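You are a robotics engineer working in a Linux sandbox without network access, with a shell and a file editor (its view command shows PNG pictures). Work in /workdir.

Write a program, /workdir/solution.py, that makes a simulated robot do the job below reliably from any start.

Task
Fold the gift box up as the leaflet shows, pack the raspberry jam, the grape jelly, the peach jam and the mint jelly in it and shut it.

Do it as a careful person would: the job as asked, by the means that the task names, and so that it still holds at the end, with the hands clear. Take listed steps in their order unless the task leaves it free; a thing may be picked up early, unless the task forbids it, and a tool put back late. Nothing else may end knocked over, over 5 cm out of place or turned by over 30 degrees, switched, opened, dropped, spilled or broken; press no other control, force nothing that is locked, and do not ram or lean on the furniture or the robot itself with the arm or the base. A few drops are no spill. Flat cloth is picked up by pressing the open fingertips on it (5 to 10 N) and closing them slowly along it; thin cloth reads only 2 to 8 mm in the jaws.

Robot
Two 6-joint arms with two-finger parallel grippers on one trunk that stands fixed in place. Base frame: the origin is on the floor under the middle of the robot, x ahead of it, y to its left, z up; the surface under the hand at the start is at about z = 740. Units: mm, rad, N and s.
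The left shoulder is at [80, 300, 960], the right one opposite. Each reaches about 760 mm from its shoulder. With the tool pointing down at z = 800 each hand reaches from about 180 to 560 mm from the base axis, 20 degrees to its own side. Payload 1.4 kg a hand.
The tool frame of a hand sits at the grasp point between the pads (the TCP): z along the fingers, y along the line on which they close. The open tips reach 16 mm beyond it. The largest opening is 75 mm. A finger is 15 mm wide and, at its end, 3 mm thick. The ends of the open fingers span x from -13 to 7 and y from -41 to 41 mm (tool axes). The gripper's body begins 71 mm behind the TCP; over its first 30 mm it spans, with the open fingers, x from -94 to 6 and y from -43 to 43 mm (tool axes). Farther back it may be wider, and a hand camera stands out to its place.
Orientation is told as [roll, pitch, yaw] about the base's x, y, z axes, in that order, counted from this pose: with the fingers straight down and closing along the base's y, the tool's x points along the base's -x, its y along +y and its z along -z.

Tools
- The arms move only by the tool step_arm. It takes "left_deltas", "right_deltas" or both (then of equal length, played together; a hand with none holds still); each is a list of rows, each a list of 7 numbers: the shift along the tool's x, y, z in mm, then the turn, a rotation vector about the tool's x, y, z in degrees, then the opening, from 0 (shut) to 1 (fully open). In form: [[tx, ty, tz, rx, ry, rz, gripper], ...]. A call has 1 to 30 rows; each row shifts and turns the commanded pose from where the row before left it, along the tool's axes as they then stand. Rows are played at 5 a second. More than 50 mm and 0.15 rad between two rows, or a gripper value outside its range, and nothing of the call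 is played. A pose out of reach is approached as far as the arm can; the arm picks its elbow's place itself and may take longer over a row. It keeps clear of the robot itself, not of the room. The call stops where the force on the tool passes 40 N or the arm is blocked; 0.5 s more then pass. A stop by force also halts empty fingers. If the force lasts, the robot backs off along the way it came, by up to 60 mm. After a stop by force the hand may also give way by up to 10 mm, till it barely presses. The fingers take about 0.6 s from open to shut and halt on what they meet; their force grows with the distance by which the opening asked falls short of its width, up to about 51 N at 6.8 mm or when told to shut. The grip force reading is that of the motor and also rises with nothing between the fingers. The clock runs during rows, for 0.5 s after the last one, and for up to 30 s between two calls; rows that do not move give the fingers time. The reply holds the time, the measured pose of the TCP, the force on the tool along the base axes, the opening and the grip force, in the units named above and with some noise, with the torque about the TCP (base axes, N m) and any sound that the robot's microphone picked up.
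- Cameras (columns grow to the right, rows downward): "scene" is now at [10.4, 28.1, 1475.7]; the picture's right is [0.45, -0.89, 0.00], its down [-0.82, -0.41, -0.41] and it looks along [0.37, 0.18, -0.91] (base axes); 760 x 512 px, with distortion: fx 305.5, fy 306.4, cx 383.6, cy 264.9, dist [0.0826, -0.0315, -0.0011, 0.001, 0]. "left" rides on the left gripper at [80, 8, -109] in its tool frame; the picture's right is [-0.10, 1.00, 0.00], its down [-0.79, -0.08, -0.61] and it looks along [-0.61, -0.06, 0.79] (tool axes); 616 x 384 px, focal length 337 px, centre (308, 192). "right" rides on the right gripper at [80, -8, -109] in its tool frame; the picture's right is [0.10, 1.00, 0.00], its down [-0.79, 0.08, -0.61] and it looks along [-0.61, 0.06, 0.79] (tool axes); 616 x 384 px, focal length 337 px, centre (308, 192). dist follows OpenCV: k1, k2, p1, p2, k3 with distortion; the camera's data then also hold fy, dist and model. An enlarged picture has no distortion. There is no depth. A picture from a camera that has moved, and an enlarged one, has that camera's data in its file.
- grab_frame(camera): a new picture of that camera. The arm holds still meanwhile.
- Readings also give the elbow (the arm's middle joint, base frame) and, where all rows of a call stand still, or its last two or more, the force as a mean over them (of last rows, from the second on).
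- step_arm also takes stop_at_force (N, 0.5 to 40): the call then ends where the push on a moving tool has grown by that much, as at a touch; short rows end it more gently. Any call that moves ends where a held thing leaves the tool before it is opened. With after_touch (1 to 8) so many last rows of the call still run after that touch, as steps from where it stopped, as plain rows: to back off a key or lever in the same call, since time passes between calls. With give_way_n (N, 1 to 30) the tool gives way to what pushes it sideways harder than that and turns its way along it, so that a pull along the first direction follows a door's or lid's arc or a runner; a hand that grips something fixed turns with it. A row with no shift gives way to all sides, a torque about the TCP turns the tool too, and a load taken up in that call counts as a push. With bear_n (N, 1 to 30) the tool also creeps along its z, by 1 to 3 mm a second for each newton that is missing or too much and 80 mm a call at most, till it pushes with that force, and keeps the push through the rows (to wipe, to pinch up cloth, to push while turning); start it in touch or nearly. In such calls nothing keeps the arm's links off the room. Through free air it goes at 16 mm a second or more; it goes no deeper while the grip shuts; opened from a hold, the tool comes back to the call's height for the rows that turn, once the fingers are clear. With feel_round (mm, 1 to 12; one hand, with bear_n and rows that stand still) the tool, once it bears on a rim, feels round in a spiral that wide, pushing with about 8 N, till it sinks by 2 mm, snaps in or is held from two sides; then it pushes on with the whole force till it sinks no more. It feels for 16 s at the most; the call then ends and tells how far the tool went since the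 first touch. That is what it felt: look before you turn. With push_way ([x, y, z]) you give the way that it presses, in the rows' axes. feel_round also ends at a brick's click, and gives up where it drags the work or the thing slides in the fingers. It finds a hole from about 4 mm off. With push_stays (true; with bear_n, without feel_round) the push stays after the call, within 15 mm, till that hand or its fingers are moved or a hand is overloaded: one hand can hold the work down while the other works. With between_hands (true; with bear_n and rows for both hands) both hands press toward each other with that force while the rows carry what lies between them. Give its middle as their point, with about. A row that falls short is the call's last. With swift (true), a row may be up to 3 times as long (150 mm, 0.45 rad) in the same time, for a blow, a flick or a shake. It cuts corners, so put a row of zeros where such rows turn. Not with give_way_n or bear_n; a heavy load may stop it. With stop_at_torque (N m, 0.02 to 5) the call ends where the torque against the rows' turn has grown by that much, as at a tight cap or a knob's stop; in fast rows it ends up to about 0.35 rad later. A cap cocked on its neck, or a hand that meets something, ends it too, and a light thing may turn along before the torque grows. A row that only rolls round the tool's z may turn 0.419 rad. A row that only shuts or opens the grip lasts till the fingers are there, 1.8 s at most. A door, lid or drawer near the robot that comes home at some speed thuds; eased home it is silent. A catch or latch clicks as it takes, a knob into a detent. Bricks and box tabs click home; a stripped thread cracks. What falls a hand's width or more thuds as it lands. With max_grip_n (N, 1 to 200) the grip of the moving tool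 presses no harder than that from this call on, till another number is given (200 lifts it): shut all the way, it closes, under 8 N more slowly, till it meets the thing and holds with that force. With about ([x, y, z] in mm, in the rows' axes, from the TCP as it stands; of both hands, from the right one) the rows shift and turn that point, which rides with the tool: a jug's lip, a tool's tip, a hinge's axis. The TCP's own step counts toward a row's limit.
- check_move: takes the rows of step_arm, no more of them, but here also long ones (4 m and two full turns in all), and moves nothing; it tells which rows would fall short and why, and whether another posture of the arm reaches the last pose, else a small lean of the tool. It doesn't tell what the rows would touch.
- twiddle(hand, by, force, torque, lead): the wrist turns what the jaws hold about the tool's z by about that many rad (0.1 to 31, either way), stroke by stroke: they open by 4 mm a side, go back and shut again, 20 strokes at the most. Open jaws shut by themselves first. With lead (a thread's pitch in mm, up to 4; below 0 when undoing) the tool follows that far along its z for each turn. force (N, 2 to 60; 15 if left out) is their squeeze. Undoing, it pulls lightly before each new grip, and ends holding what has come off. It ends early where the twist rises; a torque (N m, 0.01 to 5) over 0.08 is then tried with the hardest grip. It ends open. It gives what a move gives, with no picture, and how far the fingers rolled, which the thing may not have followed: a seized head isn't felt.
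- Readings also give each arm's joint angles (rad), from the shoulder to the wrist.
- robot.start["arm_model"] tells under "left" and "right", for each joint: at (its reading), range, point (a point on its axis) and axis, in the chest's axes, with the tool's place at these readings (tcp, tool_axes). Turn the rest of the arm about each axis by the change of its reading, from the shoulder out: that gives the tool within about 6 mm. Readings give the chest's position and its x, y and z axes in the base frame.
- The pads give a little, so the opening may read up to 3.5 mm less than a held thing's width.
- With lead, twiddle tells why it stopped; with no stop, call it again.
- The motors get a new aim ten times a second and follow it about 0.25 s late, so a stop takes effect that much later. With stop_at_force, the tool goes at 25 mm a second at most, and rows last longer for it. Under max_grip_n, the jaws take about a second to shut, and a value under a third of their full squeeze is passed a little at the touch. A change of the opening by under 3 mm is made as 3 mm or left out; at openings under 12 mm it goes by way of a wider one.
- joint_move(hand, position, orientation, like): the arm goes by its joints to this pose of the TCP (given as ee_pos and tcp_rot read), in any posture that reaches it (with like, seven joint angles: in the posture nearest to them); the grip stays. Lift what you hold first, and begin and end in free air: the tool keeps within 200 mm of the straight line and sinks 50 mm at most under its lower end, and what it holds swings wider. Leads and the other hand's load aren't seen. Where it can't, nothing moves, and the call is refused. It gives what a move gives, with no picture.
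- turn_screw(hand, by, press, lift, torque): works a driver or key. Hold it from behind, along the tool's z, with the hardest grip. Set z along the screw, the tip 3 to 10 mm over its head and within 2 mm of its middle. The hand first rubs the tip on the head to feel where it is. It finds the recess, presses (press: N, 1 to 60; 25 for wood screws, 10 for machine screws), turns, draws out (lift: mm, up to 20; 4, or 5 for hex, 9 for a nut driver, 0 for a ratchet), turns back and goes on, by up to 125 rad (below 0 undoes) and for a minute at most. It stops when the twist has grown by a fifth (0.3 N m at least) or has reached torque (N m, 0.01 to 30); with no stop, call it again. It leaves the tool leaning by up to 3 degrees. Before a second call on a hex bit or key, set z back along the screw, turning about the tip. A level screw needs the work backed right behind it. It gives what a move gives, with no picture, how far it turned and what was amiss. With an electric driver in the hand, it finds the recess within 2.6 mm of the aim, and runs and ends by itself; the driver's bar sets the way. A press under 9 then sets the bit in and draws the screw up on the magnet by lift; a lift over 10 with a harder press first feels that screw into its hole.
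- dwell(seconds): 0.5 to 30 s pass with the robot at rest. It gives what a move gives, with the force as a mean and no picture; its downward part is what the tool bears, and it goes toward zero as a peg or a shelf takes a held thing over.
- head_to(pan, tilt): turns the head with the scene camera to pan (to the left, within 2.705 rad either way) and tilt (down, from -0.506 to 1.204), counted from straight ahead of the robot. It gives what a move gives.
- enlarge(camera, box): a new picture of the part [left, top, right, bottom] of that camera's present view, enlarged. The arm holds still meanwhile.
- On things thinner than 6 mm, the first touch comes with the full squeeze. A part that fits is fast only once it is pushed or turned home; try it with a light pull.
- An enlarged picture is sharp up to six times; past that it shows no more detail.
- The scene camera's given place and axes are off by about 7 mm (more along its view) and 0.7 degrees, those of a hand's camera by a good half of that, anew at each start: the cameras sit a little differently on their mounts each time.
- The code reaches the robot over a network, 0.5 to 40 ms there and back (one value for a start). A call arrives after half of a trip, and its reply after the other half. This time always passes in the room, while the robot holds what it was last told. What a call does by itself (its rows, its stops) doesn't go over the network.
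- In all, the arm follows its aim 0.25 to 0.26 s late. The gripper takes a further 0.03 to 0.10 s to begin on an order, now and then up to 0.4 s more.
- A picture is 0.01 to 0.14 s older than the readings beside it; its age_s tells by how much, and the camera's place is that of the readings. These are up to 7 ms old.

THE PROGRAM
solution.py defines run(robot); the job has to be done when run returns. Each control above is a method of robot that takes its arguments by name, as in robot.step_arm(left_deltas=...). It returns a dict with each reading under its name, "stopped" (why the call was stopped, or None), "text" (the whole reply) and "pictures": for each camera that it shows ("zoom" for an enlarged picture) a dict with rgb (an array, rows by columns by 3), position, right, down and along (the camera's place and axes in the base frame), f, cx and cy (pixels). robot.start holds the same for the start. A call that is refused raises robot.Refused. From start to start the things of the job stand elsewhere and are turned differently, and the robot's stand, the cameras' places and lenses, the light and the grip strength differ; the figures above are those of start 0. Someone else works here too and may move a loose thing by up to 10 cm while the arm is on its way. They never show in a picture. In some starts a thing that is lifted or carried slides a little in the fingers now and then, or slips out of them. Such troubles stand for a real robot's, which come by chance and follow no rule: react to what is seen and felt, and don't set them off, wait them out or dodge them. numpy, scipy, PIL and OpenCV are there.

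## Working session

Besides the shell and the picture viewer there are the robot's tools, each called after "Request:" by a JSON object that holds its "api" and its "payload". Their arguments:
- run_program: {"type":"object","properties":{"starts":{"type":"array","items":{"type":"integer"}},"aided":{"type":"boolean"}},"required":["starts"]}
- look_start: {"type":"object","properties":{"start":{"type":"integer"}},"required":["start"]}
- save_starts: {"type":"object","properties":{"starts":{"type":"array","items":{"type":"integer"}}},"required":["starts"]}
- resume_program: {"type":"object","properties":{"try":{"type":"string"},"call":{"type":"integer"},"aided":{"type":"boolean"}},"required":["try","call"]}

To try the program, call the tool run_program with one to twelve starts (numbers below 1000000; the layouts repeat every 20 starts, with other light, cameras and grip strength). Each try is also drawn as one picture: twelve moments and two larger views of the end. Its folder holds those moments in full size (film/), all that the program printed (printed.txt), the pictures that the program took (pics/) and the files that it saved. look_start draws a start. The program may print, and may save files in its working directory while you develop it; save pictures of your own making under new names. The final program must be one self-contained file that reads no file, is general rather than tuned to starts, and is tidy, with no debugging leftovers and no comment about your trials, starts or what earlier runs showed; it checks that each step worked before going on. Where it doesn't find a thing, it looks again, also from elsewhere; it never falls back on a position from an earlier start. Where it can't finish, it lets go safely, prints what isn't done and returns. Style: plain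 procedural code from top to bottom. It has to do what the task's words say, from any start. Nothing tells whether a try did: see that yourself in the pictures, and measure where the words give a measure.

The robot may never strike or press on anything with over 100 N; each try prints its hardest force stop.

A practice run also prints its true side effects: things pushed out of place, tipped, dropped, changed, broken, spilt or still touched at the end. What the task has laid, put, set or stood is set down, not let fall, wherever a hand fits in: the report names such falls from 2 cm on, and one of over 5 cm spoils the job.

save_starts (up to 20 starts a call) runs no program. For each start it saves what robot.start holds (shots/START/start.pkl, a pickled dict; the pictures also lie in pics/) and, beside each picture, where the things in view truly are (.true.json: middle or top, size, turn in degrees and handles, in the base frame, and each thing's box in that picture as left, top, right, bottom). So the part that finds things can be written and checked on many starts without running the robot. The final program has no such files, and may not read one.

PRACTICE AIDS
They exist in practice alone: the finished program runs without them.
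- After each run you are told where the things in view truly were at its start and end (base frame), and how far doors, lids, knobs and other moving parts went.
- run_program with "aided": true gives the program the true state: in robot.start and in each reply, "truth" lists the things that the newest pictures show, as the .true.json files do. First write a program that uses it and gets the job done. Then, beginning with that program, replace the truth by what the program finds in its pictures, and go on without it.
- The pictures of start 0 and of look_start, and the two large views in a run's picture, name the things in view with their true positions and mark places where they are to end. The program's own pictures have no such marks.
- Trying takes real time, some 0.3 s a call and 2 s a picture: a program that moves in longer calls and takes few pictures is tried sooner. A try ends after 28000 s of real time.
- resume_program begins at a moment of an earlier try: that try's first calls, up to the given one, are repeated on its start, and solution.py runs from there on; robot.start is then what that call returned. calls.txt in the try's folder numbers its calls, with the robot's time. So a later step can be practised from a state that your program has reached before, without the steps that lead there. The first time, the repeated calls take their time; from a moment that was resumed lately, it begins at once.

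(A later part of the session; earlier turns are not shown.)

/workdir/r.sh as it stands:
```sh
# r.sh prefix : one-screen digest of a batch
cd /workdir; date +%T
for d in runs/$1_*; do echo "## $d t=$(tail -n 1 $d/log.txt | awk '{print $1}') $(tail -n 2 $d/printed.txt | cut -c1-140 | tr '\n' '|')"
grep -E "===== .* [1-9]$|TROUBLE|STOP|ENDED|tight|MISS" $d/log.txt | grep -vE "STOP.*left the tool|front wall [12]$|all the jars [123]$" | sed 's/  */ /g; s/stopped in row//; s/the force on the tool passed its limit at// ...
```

Request:
{"api": "run_program", "payload": {"starts": [224,225,226,227,228,229,230,231,232,233,234,235]}}

```text
start 224: the program ran to its end; ended at 832 s after 568 calls; force stops 1, the hardest at 40 N; side effects: none; picture: runs/080_start224/film.png
truly, at the start (base frame, mm): gift box middle [347.0, -50.0, 741.0], turned -102.0 degrees; raspberry jam middle [652.0, 272.0, 761.0], turned 135.0 degrees; gift box inside top [351.0, -51.0, 743.0], turned -102.0 degrees; grape jelly middle [526.0, 228.0, 761.0], turned 71.0 degrees; peach jam middle [519.0, -267.0, 761.0], turned 33.0 degrees; mint jelly middle [439.0, -284.0, 761.0], turned 109.0 degrees; gift box left front ear middle [306.0, 100.0, 741.0], turned to -0.0 degrees (shut 90.0, open 0.0); gift box left outer wall middle [381.0, 102.0, 741.0], turned to -0.0 degrees (shut 90.0, open 0.0); gift box left wall top middle [388.0, 137.0, 741.0], turned to -0.0 degrees (shut 90.0, open 0.0); gift box left inner wall middle [396.0, 171.0, 741.0], turned to -0.0 degrees (shut 90.0, open 0.0); gift box left back ear middle [447.0, 69.0, 741.0], turned to 0.0 degrees (shut 90.0, open 0.0); gift box front wall middle [275.0, -34.0, 741.0], turned to -0.0 degrees (shut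 90.0, open 0.0); gift box back wall middle [420.0, -66.0, 741.0], turned to -0.0 degrees (shut 90.0, open 0.0); gift box left lid wing middle [517.0, 51.0, 741.0], turned to 0.0 degrees (shut 90.0, open 0.0); gift box right inner wall middle [299.0, -272.0, 741.0], turned to -0.0 degrees (shut 90.0, open 0.0); gift box lid middle [490.0, -81.0, 741.0], turned to -0.0 degrees (shut 90.0, open 0.0)
truly, at the end (base frame, mm): gift box middle [391.0, 9.0, 741.0], turned -87.0 degrees; gift box left wall top middle [386.0, 129.0, 806.0], turned to 91.2 degrees (shut 90.0, open 0.0); gift box left front ear middle [362.0, 128.0, 772.0], turned to 89.3 degrees (shut 90.0, open 0.0); gift box right wall top middle [397.0, -111.0, 806.0], turned to 91.7 degrees (shut 90.0, open 0.0); gift box left outer wall middle [386.0, 132.0, 774.0], turned to 89.6 degrees (shut 90.0, open 0.0); gift box right front ear middle [373.0, -112.0, 772.0], turned to 89.3 degrees (shut 90.0, open 0.0); gift box left inner wall middle [386.0, 125.0, 775.0], turned to 88.2 degrees (shut 90.0, open 0.0); gift box left lid wing middle [389.0, 119.0, 782.0], turned to 93.6 degrees (shut 90.0, open 0.0); gift box right outer wall middle [397.0, -115.0, 774.0], turned to 89.6 degrees (shut 90.0, open 0.0); gift box right inner wall middle [397.0, -108.0, 775.0], turned to 87.6 degrees (shut 90.0, open 0.0); gift box right lid wing middle [399.0, -102.0, 782.0], turned to 93.4 degrees (shut 90.0, open 0.0)
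truly, parts that move: gift box left front ear turns from 90 (shut) to 0 (open) degrees: -0 at the start, -0.2 to 148.6 on the way, 89.3 at the end; gift box left outer wall turns from 90 (shut) to 0 (open) degrees: -0 at the start, -0 to 90.4 on the way, 89.6 at the end; gift box left wall top turns from 90 (shut) to 0 (open) degrees: -0 at the start, -0.3 to 99.9 on the way, 91.2 at the end; gift box left inner wall turns from 90 (shut) to 0 (open) degrees: -0 at the start, -0 to 111.1 on the way, 88.2 at the end; gift box left back ear turns from 90 (shut) to 0 (open) degrees: 0 at the start, -4.5 to 149.2 on the way, 89.3 at the end; gift box front wall turns from 90 (shut) to 0 (open) degrees: -0 at the start, -0 to 132 on the way, 89.2 at the end; gift box back wall turns from 90 (shut) to 0 (open) degrees: -0 at the start, -0 to 137.7 on the way, 91.2 at the end; gift box left lid wing turns from 90 (shut) to 0 (open) degrees: 0 at the start, 0 to 162 on the way, 93.6 at the end
The box is folded, packed and shut.

start 225: the program ran to its end; ended at 880 s after 580 calls; force stops 1, the hardest at 40 N; side effects: none; picture: runs/080_start225/film.png
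truly, at the start (base frame, mm): gift box middle [297.0, -25.0, 741.0], turned -98.0 degrees; raspberry jam middle [268.0, 458.0, 761.0], turned 55.0 degrees; gift box inside top [301.0, -25.0, 743.0], turned -98.0 degrees; grape jelly middle [505.0, 234.0, 761.0], turned -112.0 degrees; peach jam middle [289.0, -346.0, 761.0], turned -87.0 degrees; mint jelly middle [463.0, -201.0, 761.0], turned -110.0 degrees; gift box right outer wall middle [276.0, -179.0, 741.0], turned to -0.0 degrees (shut 90.0, open 0.0); gift box right back ear middle [350.0, -171.0, 741.0], turned to 0.0 degrees (shut 90.0, open 0.0); gift box right wall top middle [271.0, -215.0, 741.0], turned to -0.0 degrees (shut 90.0, open 0.0); gift box right front ear middle [207.0, -151.0, 741.0], turned to -0.0 degrees (shut 90.0, open 0.0); gift box back wall middle [371.0, -35.0, 741.0], turned to -0.0 degrees (shut 90.0, open 0.0); gift box right inner wall middle [266.0, -249.0, 741.0], turned to -0.0 degrees (shut 90.0, open 0.0); gift box right lid wing middle [422.0, -178.0, 741.0], turned to 0.0 degrees (shut 90.0, open 0.0); gift box front wall middle [224.0, -14.0, 741.0], turned to -0.0 degrees (shut 90.0, open 0.0); gift box lid middle [442.0, -45.0, 741.0], turned to -0.0 degrees (shut 90.0, open 0.0); gift box tuck flap middle [510.0, -54.0, 741.0], turned to -0.0 degrees (shut 90.0, open 0.0)
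truly, at the end (base frame, mm): gift box middle [385.0, 6.0, 741.0], turned -89.0 degrees; gift box left wall top middle [383.0, 126.0, 806.0], turned to 93.3 degrees (shut 90.0, open 0.0); gift box right wall top middle [388.0, -114.0, 806.0], turned to 91.4 degrees (shut 90.0, open 0.0); gift box left front ear middle [359.0, 126.0, 772.0], turned to 89.3 degrees (shut 90.0, open 0.0); gift box right front ear middle [364.0, -115.0, 772.0], turned to 89.3 degrees (shut 90.0, open 0.0); gift box left outer wall middle [383.0, 130.0, 774.0], turned to 89.6 degrees (shut 90.0, open 0.0); gift box right outer wall middle [388.0, -118.0, 774.0], turned to 89.6 degrees (shut 90.0, open 0.0); gift box left inner wall middle [383.0, 122.0, 774.0], turned to 86.0 degrees (shut 90.0, open 0.0); gift box right inner wall middle [388.0, -110.0, 775.0], turned to 88.0 degrees (shut 90.0, open 0.0); gift box left lid wing middle [386.0, 117.0, 782.0], turned to 93.4 degrees (shut 90.0, open 0.0); gift box right lid wing middle [390.0, -105.0, 782.0], turned to 92.8 degrees (shut 90.0, open 0.0)
truly, parts that move: gift box right outer wall turns from 90 (shut) to 0 (open) degrees: -0 at the start, -0.1 to 90.4 on the way, 89.6 at the end; gift box right back ear turns from 90 (shut) to 0 (open) degrees: 0 at the start, -1.2 to 143 on the way, 89.3 at the end; gift box right wall top turns from 90 (shut) to 0 (open) degrees: -0 at the start, -0 to 99.8 on the way, 91.4 at the end; gift box right front ear turns from 90 (shut) to 0 (open) degrees: -0 at the start, -0.1 to 144.8 on the way, 89.3 at the end; gift box back wall turns from 90 (shut) to 0 (open) degrees: -0 at the start, -0.1 to 137.2 on the way, 91.2 at the end; gift box right inner wall turns from 90 (shut) to 0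 (open) degrees: -0 at the start, -0 to 112 on the way, 88 at the end; gift box right lid wing turns from 90 (shut) to 0 (open) degrees: 0 at the start, 0 to 161.5 on the way, 92.8 at the end; gift box front wall turns from 90 (shut) to 0 (open) degrees: -0 at the start, -0 to 131.6 on the way, 89.2 at the end
The box is folded, packed and shut.

start 226: the program ran to its end; ended at 865 s after 587 calls; force stops 1, the hardest at 40 N; side effects: none; picture: runs/080_start226/film.png
truly, at the start (base frame, mm): gift box middle [290.0, -7.0, 741.0], turned -73.0 degrees; raspberry jam middle [471.0, 367.0, 761.0], turned 112.0 degrees; gift box inside top [294.0, -6.0, 743.0], turned -73.0 degrees; grape jelly middle [318.0, 366.0, 761.0], turned 137.0 degrees; peach jam middle [308.0, -328.0, 761.0], turned -141.0 degrees; mint jelly middle [514.0, -288.0, 761.0], turned 169.0 degrees; gift box left back ear middle [319.0, 146.0, 741.0], turned to 0.0 degrees (shut 90.0, open 0.0); gift box left outer wall middle [245.0, 142.0, 741.0], turned to -0.0 degrees (shut 90.0, open 0.0); gift box right outer wall middle [336.0, -156.0, 741.0], turned to -0.0 degrees (shut 90.0, open 0.0); gift box left lid wing middle [389.0, 165.0, 741.0], turned to 0.0 degrees (shut 90.0, open 0.0); gift box right front ear middle [262.0, -160.0, 741.0], turned to -0.0 degrees (shut 90.0, open 0.0); gift box left wall top middle [234.0, 177.0, 741.0], turned to -0.0 degrees (shut 90.0, open 0.0); gift box right wall top middle [346.0, -190.0, 741.0], turned to -0.0 degrees (shut 90.0, open 0.0); gift box back wall middle [361.0, 15.0, 741.0], turned to -0.0 degrees (shut 90.0, open 0.0); gift box right back ear middle [400.0, -117.0, 741.0], turned to 0.0 degrees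 (shut 90.0, open 0.0); gift box right inner wall middle [357.0, -224.0, 741.0], turned to -0.0 degrees (shut 90.0, open 0.0)
truly, at the end (base frame, mm): gift box middle [401.0, -7.0, 741.0], turned -89.0 degrees; gift box right wall top middle [403.0, -127.0, 806.0], turned to 92.7 degrees (shut 90.0, open 0.0); gift box right front ear middle [379.0, -128.0, 772.0], turned to 89.3 degrees (shut 90.0, open 0.0); gift box left wall top middle [399.0, 113.0, 806.0], turned to 92.9 degrees (shut 90.0, open 0.0); gift box right outer wall middle [403.0, -131.0, 774.0], turned to 89.6 degrees (shut 90.0, open 0.0); gift box left front ear middle [375.0, 112.0, 772.0], turned to 89.3 degrees (shut 90.0, open 0.0); gift box left outer wall middle [399.0, 116.0, 774.0], turned to 89.6 degrees (shut 90.0, open 0.0); gift box right inner wall middle [403.0, -124.0, 775.0], turned to 86.7 degrees (shut 90.0, open 0.0); gift box right lid wing middle [405.0, -118.0, 782.0], turned to 92.5 degrees (shut 90.0, open 0.0); gift box left inner wall middle [399.0, 109.0, 775.0], turned to 86.5 degrees (shut 90.0, open 0.0); gift box left lid wing middle [402.0, 103.0, 782.0], turned to 94.0 degrees (shut 90.0, open 0.0)
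truly, parts that move: gift box left back ear turns from 90 (shut) to 0 (open) degrees: 0 at the start, -4.2 to 144 on the way, 89.3 at the end; gift box left outer wall turns from 90 (shut) to 0 (open) degrees: -0 at the start, -0 to 90.4 on the way, 89.6 at the end; gift box right outer wall turns from 90 (shut) to 0 (open) degrees: -0 at the start, -0.1 to 90.4 on the way, 89.6 at the end; gift box left lid wing turns from 90 (shut) to 0 (open) degrees: 0 at the start, 0 to 163.1 on the way, 94 at the end; gift box right front ear turns from 90 (shut) to 0 (open) degrees: -0 at the start, -0.1 to 147.1 on the way, 89.3 at the end; gift box left wall top turns from 90 (shut) to 0 (open) degrees: -0 at the start, -0.3 to 99.8 on the way, 92.9 at the end; gift box right wall top turns from 90 (shut) to 0 (open) degrees: -0 at the start, -0 to 100 on the way, 92.7 at the end; gift box back wall turns from 90 (shut) to 0 (open) degrees: -0 at the start, -0 to 137.5 on the way, 91.2 at the end
The box is folded, packed and shut.

start 227: the program ran to its end; ended at 167 s after 154 calls; force stops 0; side effects: none; picture: runs/080_start227/film.png
truly, at the start (base frame, mm): gift box middle [282.0, 65.0, 741.0], turned -102.0 degrees; raspberry jam middle [348.0, 387.0, 761.0], turned 171.0 degrees; gift box inside top [286.0, 64.0, 743.0], turned -102.0 degrees; grape jelly middle [305.0, 500.0, 761.0], turned 26.0 degrees; peach jam middle [377.0, -333.0, 761.0], turned 11.0 degrees; mint jelly middle [436.0, -209.0, 761.0], turned -59.0 degrees; gift box right back ear middle [325.0, -85.0, 741.0], turned to 0.0 degrees (shut 90.0, open 0.0); gift box right outer wall middle [251.0, -88.0, 741.0], turned to -0.0 degrees (shut 90.0, open 0.0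); gift box right lid wing middle [397.0, -97.0, 741.0], turned to 0.0 degrees (shut 90.0, open 0.0); gift box right wall top middle [243.0, -123.0, 741.0], turned to -0.0 degrees (shut 90.0, open 0.0); gift box left outer wall middle [314.0, 217.0, 741.0], turned to -0.0 degrees (shut 90.0, open 0.0); gift box left back ear middle [381.0, 185.0, 741.0], turned to 0.0 degrees (shut 90.0, open 0.0); gift box left wall top middle [321.0, 252.0, 741.0], turned to -0.0 degrees (shut 90.0, open 0.0); gift box right inner wall middle [236.0, -158.0, 741.0], turned to -0.0 degrees (shut 90.0, open 0.0); gift box back wall middle [355.0, 50.0, 741.0], turned to -0.0 degrees (shut 90.0, open 0.0); gift box left inner wall middle [328.0, 287.0, 741.0], turned to -0.0 degrees (shut 90.0, open 0.0)
truly, at the end (base frame, mm): gift box middle [282.0, 65.0, 741.0], turned -102.0 degrees; raspberry jam middle [403.0, 449.0, 761.0], turned 171.0 degrees; gift box inside top [286.0, 64.0, 743.0], turned -102.0 degrees; grape jelly middle [305.0, 500.0, 761.0], turned 26.0 degrees; peach jam middle [377.0, -333.0, 761.0], turned 11.0 degrees; mint jelly middle [436.0, -209.0, 761.0], turned -59.0 degrees; gift box left inner wall middle [328.0, 287.0, 741.0], turned to -0.0 degrees (shut 90.0, open 0.0); gift box left wall top middle [321.0, 252.0, 741.0], turned to -0.0 degrees (shut 90.0, open 0.0); gift box left front ear middle [239.0, 214.0, 741.0], turned to -0.0 degrees (shut 90.0, open 0.0); gift box left outer wall middle [314.0, 217.0, 741.0], turned to -0.0 degrees (shut 90.0, open 0.0); gift box left back ear middle [381.0, 185.0, 741.0], turned to 0.0 degrees (shut 90.0, open 0.0); gift box right inner wall middle [236.0, -158.0, 741.0], turned to -0.0 degrees (shut 90.0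, open 0.0); gift box right wall top middle [243.0, -123.0, 741.0], turned to -0.0 degrees (shut 90.0, open 0.0); gift box left lid wing middle [451.0, 167.0, 741.0], turned to 0.0 degrees (shut 90.0, open 0.0); gift box front wall middle [210.0, 79.0, 741.0], turned to -0.0 degrees (shut 90.0, open 0.0); gift box right outer wall middle [251.0, -88.0, 741.0], turned to -0.0 degrees (shut 90.0, open 0.0)
truly, parts that move: gift box right back ear turns from 90 (shut) to 0 (open) degrees: 0 at the start, 0 to 0 on the way, 0 at the end; gift box right outer wall turns from 90 (shut) to 0 (open) degrees: -0 at the start, -0 to -0 on the way, -0 at the end; gift box right lid wing turns from 90 (shut) to 0 (open) degrees: 0 at the start, 0 to 0 on the way, 0 at the end; gift box right wall top turns from 90 (shut) to 0 (open) degrees: -0 at the start, -0 to -0 on the way, -0 at the end; gift box left outer wall turns from 90 (shut) to 0 (open) degrees: -0 at the start, -0 to -0 on the way, -0 at the end; gift box left back ear turns from 90 (shut) to 0 (open) degrees: 0 at the start, 0 to 0 on the way, 0 at the end; gift box left wall top turns from 90 (shut) to 0 (open) degrees: -0 at the start, -0 to -0 on the way, -0 at the end; gift box right inner wall turns from 90 (shut) to 0 (open) degrees: -0 at the start, -0 to -0 on the way, -0 at the end
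Stopped: couldn't stand the jars aside
Not done: make room to work; raise the front and back walls; turn the ears in; roll the side walls over; pack the jars; bend the lid's flaps; shut the lid

start 228: the program ran to its end; ended at 836 s after 547 calls; force stops 0; side effects: none; picture: runs/080_start228/film.png
truly, at the start (base frame, mm): gift box middle [343.0, -62.0, 741.0], turned -76.0 degrees; raspberry jam middle [305.0, 279.0, 761.0], turned 8.0 degrees; gift box inside top [347.0, -61.0, 743.0], turned -76.0 degrees; grape jelly middle [441.0, 187.0, 761.0], turned -73.0 degrees; peach jam middle [539.0, -402.0, 761.0], turned -155.0 degrees; mint jelly middle [440.0, -463.0, 761.0], turned -84.0 degrees; gift box left front ear middle [240.0, 54.0, 741.0], turned to -0.0 degrees (shut 90.0, open 0.0); gift box left outer wall middle [306.0, 89.0, 741.0], turned to -0.0 degrees (shut 90.0, open 0.0); gift box left wall top middle [297.0, 124.0, 741.0], turned to -0.0 degrees (shut 90.0, open 0.0); gift box front wall middle [271.0, -80.0, 741.0], turned to -0.0 degrees (shut 90.0, open 0.0); gift box left inner wall middle [289.0, 158.0, 741.0], turned to -0.0 degrees (shut 90.0, open 0.0); gift box left back ear middle [380.0, 89.0, 741.0], turned to 0.0 degrees (shut 90.0, open 0.0); gift box right front ear middle [306.0, -213.0, 741.0], turned to -0.0 degrees (shut 90.0, open 0.0); gift box back wall middle [415.0, -44.0, 741.0], turned to -0.0 degrees (shut 90.0, open 0.0); gift box right outer wall middle [380.0, -214.0, 741.0], turned to -0.0 degrees (shut 90.0, open 0.0); gift box left lid wing middle [451.0, 104.0, 741.0], turned to 0.0 degrees (shut 90.0, open 0.0)
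truly, at the end (base frame, mm): gift box middle [398.0, -3.0, 741.0], turned -88.0 degrees; gift box right wall top middle [401.0, -123.0, 806.0], turned to 90.9 degrees (shut 90.0, open 0.0); gift box right front ear middle [377.0, -123.0, 772.0], turned to 89.3 degrees (shut 90.0, open 0.0); gift box right outer wall middle [402.0, -126.0, 774.0], turned to 89.6 degrees (shut 90.0, open 0.0); gift box left wall top middle [394.0, 118.0, 806.0], turned to 93.6 degrees (shut 90.0, open 0.0); gift box right inner wall middle [401.0, -119.0, 775.0], turned to 88.5 degrees (shut 90.0, open 0.0); gift box right lid wing middle [404.0, -114.0, 782.0], turned to 91.4 degrees (shut 90.0, open 0.0); gift box left front ear middle [370.0, 117.0, 772.0], turned to 89.3 degrees (shut 90.0, open 0.0); gift box left outer wall middle [394.0, 121.0, 774.0], turned to 89.6 degrees (shut 90.0, open 0.0); gift box left inner wall middle [394.0, 114.0, 774.0], turned to 85.8 degrees (shut 90.0, open 0.0); gift box left lid wing middle [397.0, 108.0, 782.0], turned to 92.4 degrees (shut 90.0, open 0.0)
truly, parts that move: gift box left front ear turns from 90 (shut) to 0 (open) degrees: -0 at the start, -0 to 147.4 on the way, 89.3 at the end; gift box left outer wall turns from 90 (shut) to 0 (open) degrees: -0 at the start, -0 to 90.4 on the way, 89.6 at the end; gift box left wall top turns from 90 (shut) to 0 (open) degrees: -0 at the start, -0.2 to 99.8 on the way, 93.6 at the end; gift box front wall turns from 90 (shut) to 0 (open) degrees: -0 at the start, -0 to 133.4 on the way, 89.2 at the end; gift box left inner wall turns from 90 (shut) to 0 (open) degrees: -0 at the start, -0 to 110.5 on the way, 85.8 at the end; gift box left back ear turns from 90 (shut) to 0 (open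) degrees: 0 at the start, -4.4 to 146.1 on the way, 89.3 at the end; gift box right front ear turns from 90 (shut) to 0 (open) degrees: -0 at the start, -0 to 143.9 on the way, 89.3 at the end; gift box back wall turns from 90 (shut) to 0 (open) degrees: -0 at the start, -0 to 137.6 on the way, 91.2 at the end
The box is folded, packed and shut.

start 229: the program ran to its end; ended at 918 s after 620 calls; force stops 0; side effects: none; picture: runs/080_start229/film.png
truly, at the start (base frame, mm): gift box middle [389.0, 67.0, 741.0], turned -74.0 degrees; raspberry jam middle [259.0, 283.0, 761.0], turned -52.0 degrees; gift box inside top [393.0, 68.0, 743.0], turned -74.0 degrees; grape jelly middle [449.0, 300.0, 761.0], turned 99.0 degrees; peach jam middle [538.0, -291.0, 761.0], turned 78.0 degrees; mint jelly middle [446.0, -301.0, 761.0], turned 61.0 degrees; gift box right front ear middle [357.0, -85.0, 741.0], turned to -0.0 degrees (shut 90.0, open 0.0); gift box right outer wall middle [431.0, -83.0, 741.0], turned to -0.0 degrees (shut 90.0, open 0.0); gift box front wall middle [318.0, 47.0, 741.0], turned to -0.0 degrees (shut 90.0, open 0.0); gift box right wall top middle [441.0, -118.0, 741.0], turned to -0.0 degrees (shut 90.0, open 0.0); gift box right inner wall middle [450.0, -151.0, 741.0], turned to -0.0 degrees (shut 90.0, open 0.0); gift box right back ear middle [496.0, -46.0, 741.0], turned to 0.0 degrees (shut 90.0, open 0.0); gift box left front ear middle [283.0, 181.0, 741.0], turned to -0.0 degrees (shut 90.0, open 0.0); gift box back wall middle [461.0, 87.0, 741.0], turned to -0.0 degrees (shut 90.0, open 0.0); gift box left outer wall middle [347.0, 218.0, 741.0], turned to -0.0 degrees (shut 90.0, open 0.0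); gift box left wall top middle [338.0, 252.0, 741.0], turned to -0.0 degrees (shut 90.0, open 0.0)
truly, at the end (base frame, mm): gift box middle [399.0, 12.0, 741.0], turned -89.0 degrees; gift box left wall top middle [396.0, 132.0, 806.0], turned to 92.8 degrees (shut 90.0, open 0.0); gift box left front ear middle [371.0, 131.0, 772.0], turned to 89.3 degrees (shut 90.0, open 0.0); gift box right wall top middle [402.0, -108.0, 806.0], turned to 94.3 degrees (shut 90.0, open 0.0); gift box left outer wall middle [395.0, 135.0, 774.0], turned to 89.6 degrees (shut 90.0, open 0.0); gift box right front ear middle [378.0, -109.0, 772.0], turned to 89.3 degrees (shut 90.0, open 0.0); gift box left inner wall middle [396.0, 128.0, 775.0], turned to 86.5 degrees (shut 90.0, open 0.0); gift box left lid wing middle [399.0, 122.0, 782.0], turned to 93.4 degrees (shut 90.0, open 0.0); gift box right outer wall middle [402.0, -112.0, 774.0], turned to 89.6 degrees (shut 90.0, open 0.0); gift box right inner wall middle [402.0, -105.0, 774.0], turned to 85.1 degrees (shut 90.0, open 0.0); gift box right lid wing middle [404.0, -99.0, 782.0], turned to 93.9 degrees (shut 90.0, open 0.0)
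truly, parts that move: gift box right front ear turns from 90 (shut) to 0 (open) degrees: -0 at the start, -0 to 142.1 on the way, 89.3 at the end; gift box right outer wall turns from 90 (shut) to 0 (open) degrees: -0 at the start, -0 to 90.4 on the way, 89.6 at the end; gift box front wall turns from 90 (shut) to 0 (open) degrees: -0 at the start, -0 to 123.6 on the way, 89.2 at the end; gift box right wall top turns from 90 (shut) to 0 (open) degrees: -0 at the start, -0 to 100 on the way, 94.3 at the end; gift box right inner wall turns from 90 (shut) to 0 (open) degrees: -0 at the start, -0 to 110.3 on the way, 85.1 at the end; gift box right back ear turns from 90 (shut) to 0 (open) degrees: 0 at the start, -1.1 to 138.9 on the way, 89.3 at the end; gift box left front ear turns from 90 (shut) to 0 (open) degrees: -0 at the start, -0 to 149 on the way, 89.3 at the end; gift box back wall turns from 90 (shut) to 0 (open) degrees: -0 at the start, -0 to 137.6 on the way, 91.2 at the end
The box is folded, packed and shut.

start 230: the program ran to its end; ended at 823 s after 548 calls; force stops 0; side effects: none; picture: runs/080_start230/film.png
truly, at the start (base frame, mm): gift box middle [286.0, 0.0, 741.0], turned -86.0 degrees; raspberry jam middle [462.0, 243.0, 761.0], turned -42.0 degrees; gift box inside top [290.0, 0.0, 743.0], turned -86.0 degrees; grape jelly middle [546.0, 226.0, 761.0], turned 122.0 degrees; peach jam middle [538.0, -306.0, 761.0], turned -60.0 degrees; mint jelly middle [379.0, -373.0, 761.0], turned -130.0 degrees; gift box right outer wall middle [297.0, -156.0, 741.0], turned to -0.0 degrees (shut 90.0, open 0.0); gift box right back ear middle [367.0, -133.0, 741.0], turned to 0.0 degrees (shut 90.0, open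 0.0); gift box right wall top middle [299.0, -192.0, 741.0], turned to -0.0 degrees (shut 90.0, open 0.0); gift box right front ear middle [223.0, -143.0, 741.0], turned to -0.0 degrees (shut 90.0, open 0.0); gift box right inner wall middle [301.0, -226.0, 741.0], turned to -0.0 degrees (shut 90.0, open 0.0); gift box right lid wing middle [440.0, -125.0, 741.0], turned to 0.0 degrees (shut 90.0, open 0.0); gift box back wall middle [360.0, 5.0, 741.0], turned to -0.0 degrees (shut 90.0, open 0.0); gift box front wall middle [212.0, -5.0, 741.0], turned to -0.0 degrees (shut 90.0, open 0.0); gift box lid middle [432.0, 10.0, 741.0], turned to -0.0 degrees (shut 90.0, open 0.0); gift box tuck flap middle [501.0, 15.0, 741.0], turned to -0.0 degrees (shut 90.0, open 0.0)
truly, at the end (base frame, mm): gift box middle [396.0, -2.0, 741.0], turned -92.0 degrees; gift box right wall top middle [392.0, -123.0, 806.0], turned to 90.7 degrees (shut 90.0, open 0.0); gift box right front ear middle [368.0, -122.0, 772.0], turned to 89.3 degrees (shut 90.0, open 0.0); gift box right outer wall middle [392.0, -126.0, 774.0], turned to 89.6 degrees (shut 90.0, open 0.0); gift box left wall top middle [399.0, 118.0, 806.0], turned to 91.7 degrees (shut 90.0, open 0.0); gift box right inner wall middle [393.0, -119.0, 775.0], turned to 88.7 degrees (shut 90.0, open 0.0); gift box right lid wing middle [396.0, -113.0, 782.0], turned to 92.7 degrees (shut 90.0, open 0.0); gift box left front ear middle [375.0, 118.0, 772.0], turned to 89.3 degrees (shut 90.0, open 0.0); gift box left outer wall middle [400.0, 121.0, 774.0], turned to 89.6 degrees (shut 90.0, open 0.0); gift box left inner wall middle [399.0, 114.0, 775.0], turned to 87.7 degrees (shut 90.0, open 0.0); gift box left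 lid wing middle [402.0, 108.0, 782.0], turned to 93.0 degrees (shut 90.0, open 0.0)
truly, parts that move: gift box right outer wall turns from 90 (shut) to 0 (open) degrees: -0 at the start, -0.1 to 90.4 on the way, 89.6 at the end; gift box right back ear turns from 90 (shut) to 0 (open) degrees: 0 at the start, -1.1 to 144 on the way, 89.3 at the end; gift box right wall top turns from 90 (shut) to 0 (open) degrees: -0 at the start, -0 to 100 on the way, 90.7 at the end; gift box right front ear turns from 90 (shut) to 0 (open) degrees: -0 at the start, -0 to 144.5 on the way, 89.3 at the end; gift box right inner wall turns from 90 (shut) to 0 (open) degrees: -0 at the start, -0 to 110.9 on the way, 88.7 at the end; gift box right lid wing turns from 90 (shut) to 0 (open) degrees: 0 at the start, 0 to 161.1 on the way, 92.7 at the end; gift box back wall turns from 90 (shut) to 0 (open) degrees: -0 at the start, -0 to 137.6 on the way, 91.2 at the end; gift box front wall turns from 90 (shut) to 0 (open) degrees: -0 at the start, -0 to 108.5 on the way, 89.2 at the end
The box is folded, packed and shut.

start 231: the program ran to its end; ended at 948 s after 632 calls; force stops 2, the hardest at 42 N; side effects: none; picture: runs/080_start231/film.png
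truly, at the start (base frame, mm): gift box middle [297.0, -20.0, 741.0], turned -98.0 degrees; raspberry jam middle [389.0, 228.0, 761.0], turned 102.0 degrees; gift box inside top [301.0, -20.0, 743.0], turned -98.0 degrees; grape jelly middle [523.0, 241.0, 761.0], turned 38.0 degrees; peach jam middle [276.0, -370.0, 761.0], turned -20.0 degrees; mint jelly middle [447.0, -240.0, 761.0], turned -94.0 degrees; gift box left outer wall middle [318.0, 135.0, 741.0], turned to -0.0 degrees (shut 90.0, open 0.0); gift box left back ear middle [387.0, 107.0, 741.0], turned to 0.0 degrees (shut 90.0, open 0.0); gift box left front ear middle [244.0, 127.0, 741.0], turned to -0.0 degrees (shut 90.0, open 0.0); gift box left wall top middle [323.0, 170.0, 741.0], turned to -0.0 degrees (shut 90.0, open 0.0); gift box back wall middle [371.0, -30.0, 741.0], turned to -0.0 degrees (shut 90.0, open 0.0); gift box front wall middle [224.0, -10.0, 741.0], turned to -0.0 degrees (shut 90.0, open 0.0); gift box left inner wall middle [328.0, 205.0, 741.0], turned to -0.0 degrees (shut 90.0, open 0.0); gift box left lid wing middle [459.0, 95.0, 741.0], turned to 0.0 degrees (shut 90.0, open 0.0); gift box right outer wall middle [277.0, -174.0, 741.0], turned to -0.0 degrees (shut 90.0, open 0.0); gift box lid middle [443.0, -39.0, 741.0], turned to -0.0 degrees (shut 90.0, open 0.0)
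truly, at the end (base frame, mm): gift box middle [399.0, -2.0, 741.0], turned -93.0 degrees; gift box left wall top middle [406.0, 118.0, 806.0], turned to 93.8 degrees (shut 90.0, open 0.0); gift box left front ear middle [382.0, 119.0, 772.0], turned to 89.3 degrees (shut 90.0, open 0.0); gift box left outer wall middle [406.0, 121.0, 774.0], turned to 89.6 degrees (shut 90.0, open 0.0); gift box right wall top middle [393.0, -122.0, 806.0], turned to 91.4 degrees (shut 90.0, open 0.0); gift box left inner wall middle [406.0, 114.0, 774.0], turned to 85.5 degrees (shut 90.0, open 0.0); gift box right front ear middle [369.0, -120.0, 772.0], turned to 89.3 degrees (shut 90.0, open 0.0); gift box left lid wing middle [408.0, 108.0, 782.0], turned to 94.4 degrees (shut 90.0, open 0.0); gift box right outer wall middle [392.0, -125.0, 774.0], turned to 89.6 degrees (shut 90.0, open 0.0); gift box right inner wall middle [393.0, -118.0, 775.0], turned to 87.9 degrees (shut 90.0, open 0.0); gift box right lid wing middle [396.0, -113.0, 782.0], turned to 92.1 degrees (shut 90.0, open 0.0)
truly, parts that move: gift box left outer wall turns from 90 (shut) to 0 (open) degrees: -0 at the start, -0 to 90.4 on the way, 89.6 at the end; gift box left back ear turns from 90 (shut) to 0 (open) degrees: 0 at the start, -4.5 to 147.6 on the way, 89.3 at the end; gift box left front ear turns from 90 (shut) to 0 (open) degrees: -0 at the start, -0 to 147.8 on the way, 89.3 at the end; gift box left wall top turns from 90 (shut) to 0 (open) degrees: -0 at the start, -0.4 to 99.7 on the way, 93.8 at the end; gift box back wall turns from 90 (shut) to 0 (open) degrees: -0 at the start, -0 to 137.7 on the way, 91.2 at the end; gift box front wall turns from 90 (shut) to 0 (open) degrees: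 -0 at the start, -0 to 131.2 on the way, 89.2 at the end; gift box left inner wall turns from 90 (shut) to 0 (open) degrees: -0 at the start, -0 to 109.7 on the way, 85.5 at the end; gift box left lid wing turns from 90 (shut) to 0 (open) degrees: 0 at the start, 0 to 163 on the way, 94.4 at the end
The box is folded, packed and shut.

start 232: the program ran to its end; ended at 946 s after 634 calls; force stops 0; side effects: none; picture: runs/080_start232/film.png
truly, at the start (base frame, mm): gift box middle [359.0, 212.0, 741.0], turned -83.0 degrees; raspberry jam middle [262.0, 463.0, 761.0], turned 79.0 degrees; gift box inside top [363.0, 213.0, 743.0], turned -83.0 degrees; grape jelly middle [626.0, 254.0, 761.0], turned -155.0 degrees; peach jam middle [593.0, -242.0, 761.0], turned -5.0 degrees; mint jelly middle [486.0, -149.0, 761.0], turned 168.0 degrees; gift box left outer wall middle [339.0, 367.0, 741.0], turned to -0.0 degrees (shut 90.0, open 0.0); gift box left front ear middle [270.0, 339.0, 741.0], turned to -0.0 degrees (shut 90.0, open 0.0); gift box left wall top middle [334.0, 402.0, 741.0], turned to -0.0 degrees (shut 90.0, open 0.0); gift box left back ear middle [413.0, 358.0, 741.0], turned to 0.0 degrees (shut 90.0, open 0.0); gift box left inner wall middle [330.0, 437.0, 741.0], turned to -0.0 degrees (shut 90.0, open 0.0); gift box front wall middle [285.0, 203.0, 741.0], turned to -0.0 degrees (shut 90.0, open 0.0); gift box back wall middle [432.0, 221.0, 741.0], turned to -0.0 degrees (shut 90.0, open 0.0); gift box left lid wing middle [485.0, 364.0, 741.0], turned to 0.0 degrees (shut 90.0, open 0.0); gift box lid middle [504.0, 231.0, 741.0], turned to -0.0 degrees (shut 90.0, open 0.0); gift box tuck flap middle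 [572.0, 239.0, 741.0], turned to -0.0 degrees (shut 90.0, open 0.0)
truly, at the end (base frame, mm): gift box middle [394.0, 1.0, 741.0], turned -89.0 degrees; gift box right wall top middle [396.0, -120.0, 806.0], turned to 93.1 degrees (shut 90.0, open 0.0); gift box right front ear middle [372.0, -120.0, 772.0], turned to 89.3 degrees (shut 90.0, open 0.0); gift box right outer wall middle [396.0, -123.0, 774.0], turned to 89.6 degrees (shut 90.0, open 0.0); gift box left wall top middle [392.0, 121.0, 806.0], turned to 92.3 degrees (shut 90.0, open 0.0); gift box right inner wall middle [396.0, -116.0, 775.0], turned to 86.3 degrees (shut 90.0, open 0.0); gift box right lid wing middle [398.0, -110.0, 782.0], turned to 92.7 degrees (shut 90.0, open 0.0); gift box left front ear middle [368.0, 120.0, 772.0], turned to 89.3 degrees (shut 90.0, open 0.0); gift box left outer wall middle [392.0, 124.0, 774.0], turned to 89.6 degrees (shut 90.0, open 0.0); gift box left inner wall middle [392.0, 117.0, 775.0], turned to 87.0 degrees (shut 90.0, open 0.0); gift box left lid wing middle [395.0, 111.0, 782.0], turned to 95.0 degrees (shut 90.0, open 0.0)
truly, parts that move: gift box left outer wall turns from 90 (shut) to 0 (open) degrees: -0 at the start, -0 to 90.4 on the way, 89.6 at the end; gift box left front ear turns from 90 (shut) to 0 (open) degrees: -0 at the start, -0 to 149.5 on the way, 89.3 at the end; gift box left wall top turns from 90 (shut) to 0 (open) degrees: -0 at the start, -0.3 to 99.8 on the way, 92.3 at the end; gift box left back ear turns from 90 (shut) to 0 (open) degrees: 0 at the start, -4 to 147 on the way, 89.3 at the end; gift box left inner wall turns from 90 (shut) to 0 (open) degrees: -0 at the start, -0 to 109.7 on the way, 87 at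 the end; gift box front wall turns from 90 (shut) to 0 (open) degrees: -0 at the start, -0 to 128.1 on the way, 89.2 at the end; gift box back wall turns from 90 (shut) to 0 (open) degrees: -0 at the start, -0 to 137.4 on the way, 91.2 at the end; gift box left lid wing turns from 90 (shut) to 0 (open) degrees: 0 at the start, 0 to 161.8 on the way, 95 at the end
The box is folded, packed and shut.

start 233: the program ran to its end; ended at 815 s after 539 calls; force stops 0; side effects: none; picture: runs/080_start233/film.png
truly, at the start (base frame, mm): gift box middle [396.0, 92.0, 741.0], turned -115.0 degrees; gift box inside top [400.0, 90.0, 743.0], turned -115.0 degrees; grape jelly middle [375.0, 348.0, 761.0], turned 108.0 degrees; peach jam middle [558.0, -246.0, 761.0], turned -161.0 degrees; mint jelly middle [532.0, -163.0, 761.0], turned -124.0 degrees; gift box front wall middle [329.0, 123.0, 741.0], turned to -0.0 degrees (shut 90.0, open 0.0); gift box left front ear middle [389.0, 247.0, 741.0], turned to -0.0 degrees (shut 90.0, open 0.0); gift box right front ear middle [272.0, -2.0, 741.0], turned to -0.0 degrees (shut 90.0, open 0.0); gift box left outer wall middle [462.0, 233.0, 741.0], turned to -0.0 degrees (shut 90.0, open 0.0); gift box back wall middle [463.0, 61.0, 741.0], turned to -0.0 degrees (shut 90.0, open 0.0); gift box right outer wall middle [330.0, -49.0, 741.0], turned to -0.0 degrees (shut 90.0, open 0.0); gift box left wall top middle [477.0, 266.0, 741.0], turned to -0.0 degrees (shut 90.0, open 0.0); gift box left back ear middle [520.0, 186.0, 741.0], turned to 0.0 degrees (shut 90.0, open 0.0); gift box right wall top middle [315.0, -82.0, 741.0], turned to -0.0 degrees (shut 90.0, open 0.0); gift box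 right back ear middle [403.0, -63.0, 741.0], turned to 0.0 degrees (shut 90.0, open 0.0); gift box left inner wall middle [492.0, 297.0, 741.0], turned to -0.0 degrees (shut 90.0, open 0.0)
truly, at the end (base frame, mm): gift box middle [401.0, -1.0, 741.0], turned -90.0 degrees; gift box left wall top middle [402.0, 119.0, 806.0], turned to 91.3 degrees (shut 90.0, open 0.0); gift box right wall top middle [400.0, -122.0, 806.0], turned to 90.8 degrees (shut 90.0, open 0.0); gift box left front ear middle [377.0, 119.0, 772.0], turned to 89.3 degrees (shut 90.0, open 0.0); gift box right front ear middle [376.0, -121.0, 772.0], turned to 89.3 degrees (shut 90.0, open 0.0); gift box left outer wall middle [402.0, 122.0, 774.0], turned to 89.6 degrees (shut 90.0, open 0.0); gift box right outer wall middle [400.0, -125.0, 774.0], turned to 89.6 degrees (shut 90.0, open 0.0); gift box left inner wall middle [402.0, 115.0, 775.0], turned to 88.1 degrees (shut 90.0, open 0.0); gift box right inner wall middle [400.0, -118.0, 775.0], turned to 88.6 degrees (shut 90.0, open 0.0); gift box left lid wing middle [404.0, 109.0, 782.0], turned to 93.1 degrees (shut 90.0, open 0.0); gift box right lid wing middle [403.0, -112.0, 782.0], turned to 93.4 degrees (shut 90.0, open 0.0)
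truly, parts that move: gift box front wall turns from 90 (shut) to 0 (open) degrees: -0 at the start, -0 to 131.6 on the way, 89.2 at the end; gift box left front ear turns from 90 (shut) to 0 (open) degrees: -0 at the start, -0 to 150.2 on the way, 89.3 at the end; gift box right front ear turns from 90 (shut) to 0 (open) degrees: -0 at the start, -0 to 146.7 on the way, 89.3 at the end; gift box left outer wall turns from 90 (shut) to 0 (open) degrees: -0 at the start, -0 to 90.4 on the way, 89.6 at the end; gift box back wall turns from 90 (shut) to 0 (open) degrees: -0 at the start, -0 to 138.2 on the way, 91.2 at the end; gift box right outer wall turns from 90 (shut) to 0 (open) degrees: -0 at the start, -0.3 to 90.4 on the way, 89.6 at the end; gift box left wall top turns from 90 (shut) to 0 (open) degrees: -0 at the start, -0.4 to 99.8 on the way, 91.3 at the end; gift box left back ear turns from 90 (shut) to 0 (open) degrees: 0 at the start, -5.2 to 144.4 on the way, 89.3 at the end
The box is folded, packed and shut.

start 234: the program ran to its end; ended at 875 s after 583 calls; force stops 0; side effects: none; picture: runs/080_start234/film.png
truly, at the start (base frame, mm): gift box middle [249.0, 4.0, 741.0], turned -90.0 degrees; raspberry jam middle [377.0, 286.0, 761.0], turned -110.0 degrees; gift box inside top [253.0, 4.0, 743.0], turned -90.0 degrees; grape jelly middle [468.0, 369.0, 761.0], turned -137.0 degrees; peach jam middle [262.0, -307.0, 761.0], turned 82.0 degrees; mint jelly middle [375.0, -251.0, 761.0], turned 91.0 degrees; gift box right outer wall middle [248.0, -152.0, 741.0], turned to -0.0 degrees (shut 90.0, open 0.0); gift box back wall middle [323.0, 4.0, 741.0], turned to -0.0 degrees (shut 90.0, open 0.0);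 gift box right back ear middle [320.0, -134.0, 741.0], turned to 0.0 degrees (shut 90.0, open 0.0); gift box front wall middle [175.0, 4.0, 741.0], turned to -0.0 degrees (shut 90.0, open 0.0); gift box right front ear middle [176.0, -133.0, 741.0], turned to -0.0 degrees (shut 90.0, open 0.0); gift box right wall top middle [248.0, -188.0, 741.0], turned to -0.0 degrees (shut 90.0, open 0.0); gift box right lid wing middle [393.0, -131.0, 741.0], turned to 0.0 degrees (shut 90.0, open 0.0); gift box lid middle [395.0, 3.0, 741.0], turned to -0.0 degrees (shut 90.0, open 0.0); gift box right inner wall middle [248.0, -223.0, 741.0], turned to -0.0 degrees (shut 90.0, open 0.0); gift box left back ear middle [321.0, 141.0, 741.0], turned to 0.0 degrees (shut 90.0, open 0.0)
truly, at the end (base frame, mm): gift box middle [392.0, 2.0, 741.0], turned -90.0 degrees; gift box left wall top middle [393.0, 123.0, 806.0], turned to 93.6 degrees (shut 90.0, open 0.0); gift box left front ear middle [369.0, 123.0, 772.0], turned to 89.3 degrees (shut 90.0, open 0.0); gift box right wall top middle [392.0, -118.0, 806.0], turned to 92.1 degrees (shut 90.0, open 0.0); gift box left outer wall middle [393.0, 126.0, 774.0], turned to 89.6 degrees (shut 90.0, open 0.0); gift box right front ear middle [368.0, -118.0, 772.0], turned to 89.3 degrees (shut 90.0, open 0.0); gift box left inner wall middle [393.0, 119.0, 774.0], turned to 85.7 degrees (shut 90.0, open 0.0); gift box right outer wall middle [392.0, -121.0, 774.0], turned to 89.6 degrees (shut 90.0, open 0.0); gift box left lid wing middle [395.0, 113.0, 782.0], turned to 93.0 degrees (shut 90.0, open 0.0); gift box right inner wall middle [392.0, -114.0, 775.0], turned to 87.3 degrees (shut 90.0, open 0.0); gift box right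 lid wing middle [395.0, -109.0, 782.0], turned to 92.5 degrees (shut 90.0, open 0.0)
truly, parts that move: gift box right outer wall turns from 90 (shut) to 0 (open) degrees: -0 at the start, -0.2 to 90.4 on the way, 89.6 at the end; gift box back wall turns from 90 (shut) to 0 (open) degrees: -0 at the start, -1 to 137.9 on the way, 91.2 at the end; gift box right back ear turns from 90 (shut) to 0 (open) degrees: 0 at the start, -1.1 to 142.8 on the way, 89.3 at the end; gift box front wall turns from 90 (shut) to 0 (open) degrees: -0 at the start, -0 to 131.4 on the way, 89.2 at the end; gift box right front ear turns from 90 (shut) to 0 (open) degrees: -0 at the start, -0 to 151 on the way, 89.3 at the end; gift box right wall top turns from 90 (shut) to 0 (open) degrees: -0 at the start, -0 to 100.1 on the way, 92.1 at the end; gift box right lid wing turns from 90 (shut) to 0 (open) degrees: 0 at the start, 0 to 160.1 on the way, 92.5 at the end; gift box lid turns from 90 (shut) to 0 (open) degrees: -0 at the start, -1.2 to 91.5 on the way, 91.3 at the end
The box is folded, packed and shut.

start 235: the program ran to its end; ended at 852 s after 570 calls; force stops 0; side effects: none; picture: runs/080_start235/film.png
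truly, at the start (base frame, mm): gift box middle [329.0, 17.0, 741.0], turned -72.0 degrees; raspberry jam middle [534.0, 340.0, 761.0], turned 168.0 degrees; gift box inside top [333.0, 18.0, 743.0], turned -72.0 degrees; grape jelly middle [340.0, 365.0, 761.0], turned -9.0 degrees; peach jam middle [577.0, -140.0, 761.0], turned -146.0 degrees; mint jelly middle [504.0, -181.0, 761.0], turned 70.0 degrees; gift box left back ear middle [355.0, 170.0, 741.0], turned to 0.0 degrees (shut 90.0, open 0.0); gift box left outer wall middle [281.0, 165.0, 741.0], turned to -0.0 degrees (shut 90.0, open 0.0); gift box left wall top middle [270.0, 199.0, 741.0], turned to -0.0 degrees (shut 90.0, open 0.0); gift box left inner wall middle [259.0, 233.0, 741.0], turned to -0.0 degrees (shut 90.0, open 0.0); gift box left lid wing middle [425.0, 190.0, 741.0], turned to 0.0 degrees (shut 90.0, open 0.0); gift box left front ear middle [218.0, 126.0, 741.0], turned to -0.0 degrees (shut 90.0, open 0.0); gift box back wall middle [399.0, 39.0, 741.0], turned to -0.0 degrees (shut 90.0, open 0.0); gift box lid middle [468.0, 62.0, 741.0], turned to -0.0 degrees (shut 90.0, open 0.0); gift box front wall middle [259.0, -6.0, 741.0], turned to -0.0 degrees (shut 90.0, open 0.0); gift box tuck flap middle [534.0, 83.0, 741.0], turned to -0.0 degrees (shut 90.0, open 0.0)
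truly, at the end (base frame, mm): gift box middle [396.0, 5.0, 741.0], turned -89.0 degrees; gift box left wall top middle [394.0, 125.0, 806.0], turned to 93.3 degrees (shut 90.0, open 0.0); gift box right wall top middle [399.0, -115.0, 806.0], turned to 92.8 degrees (shut 90.0, open 0.0); gift box left front ear middle [370.0, 124.0, 772.0], turned to 89.3 degrees (shut 90.0, open 0.0); gift box right front ear middle [375.0, -116.0, 772.0], turned to 89.3 degrees (shut 90.0, open 0.0); gift box left outer wall middle [394.0, 128.0, 774.0], turned to 89.6 degrees (shut 90.0, open 0.0); gift box right outer wall middle [399.0, -119.0, 774.0], turned to 89.6 degrees (shut 90.0, open 0.0); gift box left inner wall middle [394.0, 121.0, 774.0], turned to 86.1 degrees (shut 90.0, open 0.0); gift box right inner wall middle [399.0, -112.0, 775.0], turned to 86.6 degrees (shut 90.0, open 0.0); gift box left lid wing middle [397.0, 116.0, 782.0], turned to 92.4 degrees (shut 90.0, open 0.0); gift box right lid wing middle [401.0, -105.0, 782.0], turned to 94.4 degrees (shut 90.0, open 0.0)
truly, parts that move: gift box left back ear turns from 90 (shut) to 0 (open) degrees: 0 at the start, -5.5 to 147.7 on the way, 89.3 at the end; gift box left outer wall turns from 90 (shut) to 0 (open) degrees: -0 at the start, -0 to 90.4 on the way, 89.6 at the end; gift box left wall top turns from 90 (shut) to 0 (open) degrees: -0 at the start, -0.3 to 100 on the way, 93.3 at the end; gift box left inner wall turns from 90 (shut) to 0 (open) degrees: -0 at the start, -0 to 111.5 on the way, 86.1 at the end; gift box left lid wing turns from 90 (shut) to 0 (open) degrees: 0 at the start, 0 to 159.7 on the way, 92.4 at the end; gift box left front ear turns from 90 (shut) to 0 (open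) degrees: -0 at the start, -0.2 to 147.4 on the way, 89.3 at the end; gift box back wall turns from 90 (shut) to 0 (open) degrees: -0 at the start, -0 to 138.4 on the way, 91.2 at the end; gift box lid turns from 90 (shut) to 0 (open) degrees: -0 at the start, -0.6 to 91.5 on the way, 91.2 at the end
The box is folded, packed and shut.
```

```bash
cd /workdir; sh r.sh 080 100 10
```

```text
06:51:40
## runs/080_start224 t=831.8 The box is folded, packed and shut.|
 349.0 STOP  5 (left hand):  40 N 
## runs/080_start225 t=880.0 The box is folded, packed and shut.|
 249.5 again: raise the front wall 3
 436.5 STOP  5 (right hand):  40 N 
## runs/080_start226 t=865.4 The box is folded, packed and shut.|
 115.6 again: slide the blank into reach 1
 256.6 again: raise the front wall 3
 439.7 STOP  5 (right hand):  40 N 
## runs/080_start227 t=167.0 Stopped: couldn't stand the jars aside|Not done: make room to work; raise the front and back walls; turn the ears in; roll the side walls over; pack the jars; bend the lid's flaps|
 60.0 TROUBLE the peach jam isn't where it was
 74.6 again: stand the jars aside 1
 76.2 TROUBLE the peach jam doesn't lie there
 82.9 again: stand the jars aside 2
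 88.1 TROUBLE the peach jam isn't where it was
 103.5 again: stand the jars aside 3
 105.2 TROUBLE the peach jam doesn't lie there
 111.2 again: stand the jars aside 4
 116.5 TROUBLE the peach jam isn't where it was
 132.1 again: stand the jars aside 5
## runs/080_start228 t=835.7 The box is folded, packed and shut.|
 221.0 again: raise the front wall 3
## runs/080_start229 t=918.0 The box is folded, packed and shut.|
 123.8 again: slide the blank into reach 1
 274.6 again: raise the front wall 3
## runs/080_start230 t=823.3 The box is folded, packed and shut.|
## runs/080_start231 t=947.5 The box is folded, packed and shut.|
 131.4 again: slide the blank into reach 1
 248.2 STOP right hand : row 2 (row 2: the arm would meet the robot's body; short by 5.0 mm and 0.01
 251.6 STOP  3 (right hand):  42 N 
 251.6 TROUBLE  3 (right hand):  42 N 
 298.6 again: raise the front wall 3
 435.0 STOP  5 (right hand):  40 N 
 435.0 TROUBLE  5 (right hand):  40 N 
 445.7 again: turn the right ears in 1
## runs/080_start232 t=945.8 The box is folded, packed and shut.|
 791.2 again: bend the left wing 1
## runs/080_start233 t=814.7 The box is folded, packed and shut.|
## runs/080_start234 t=875.0 The box is folded, packed and shut.|
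 619.8 TROUBLE  4 (left hand): the held thing left the tool; the commanded pose is now the measured 
 702.5 again: pack all the jars 4
## runs/080_start235 t=851.9 The box is folded, packed and shut.|
```

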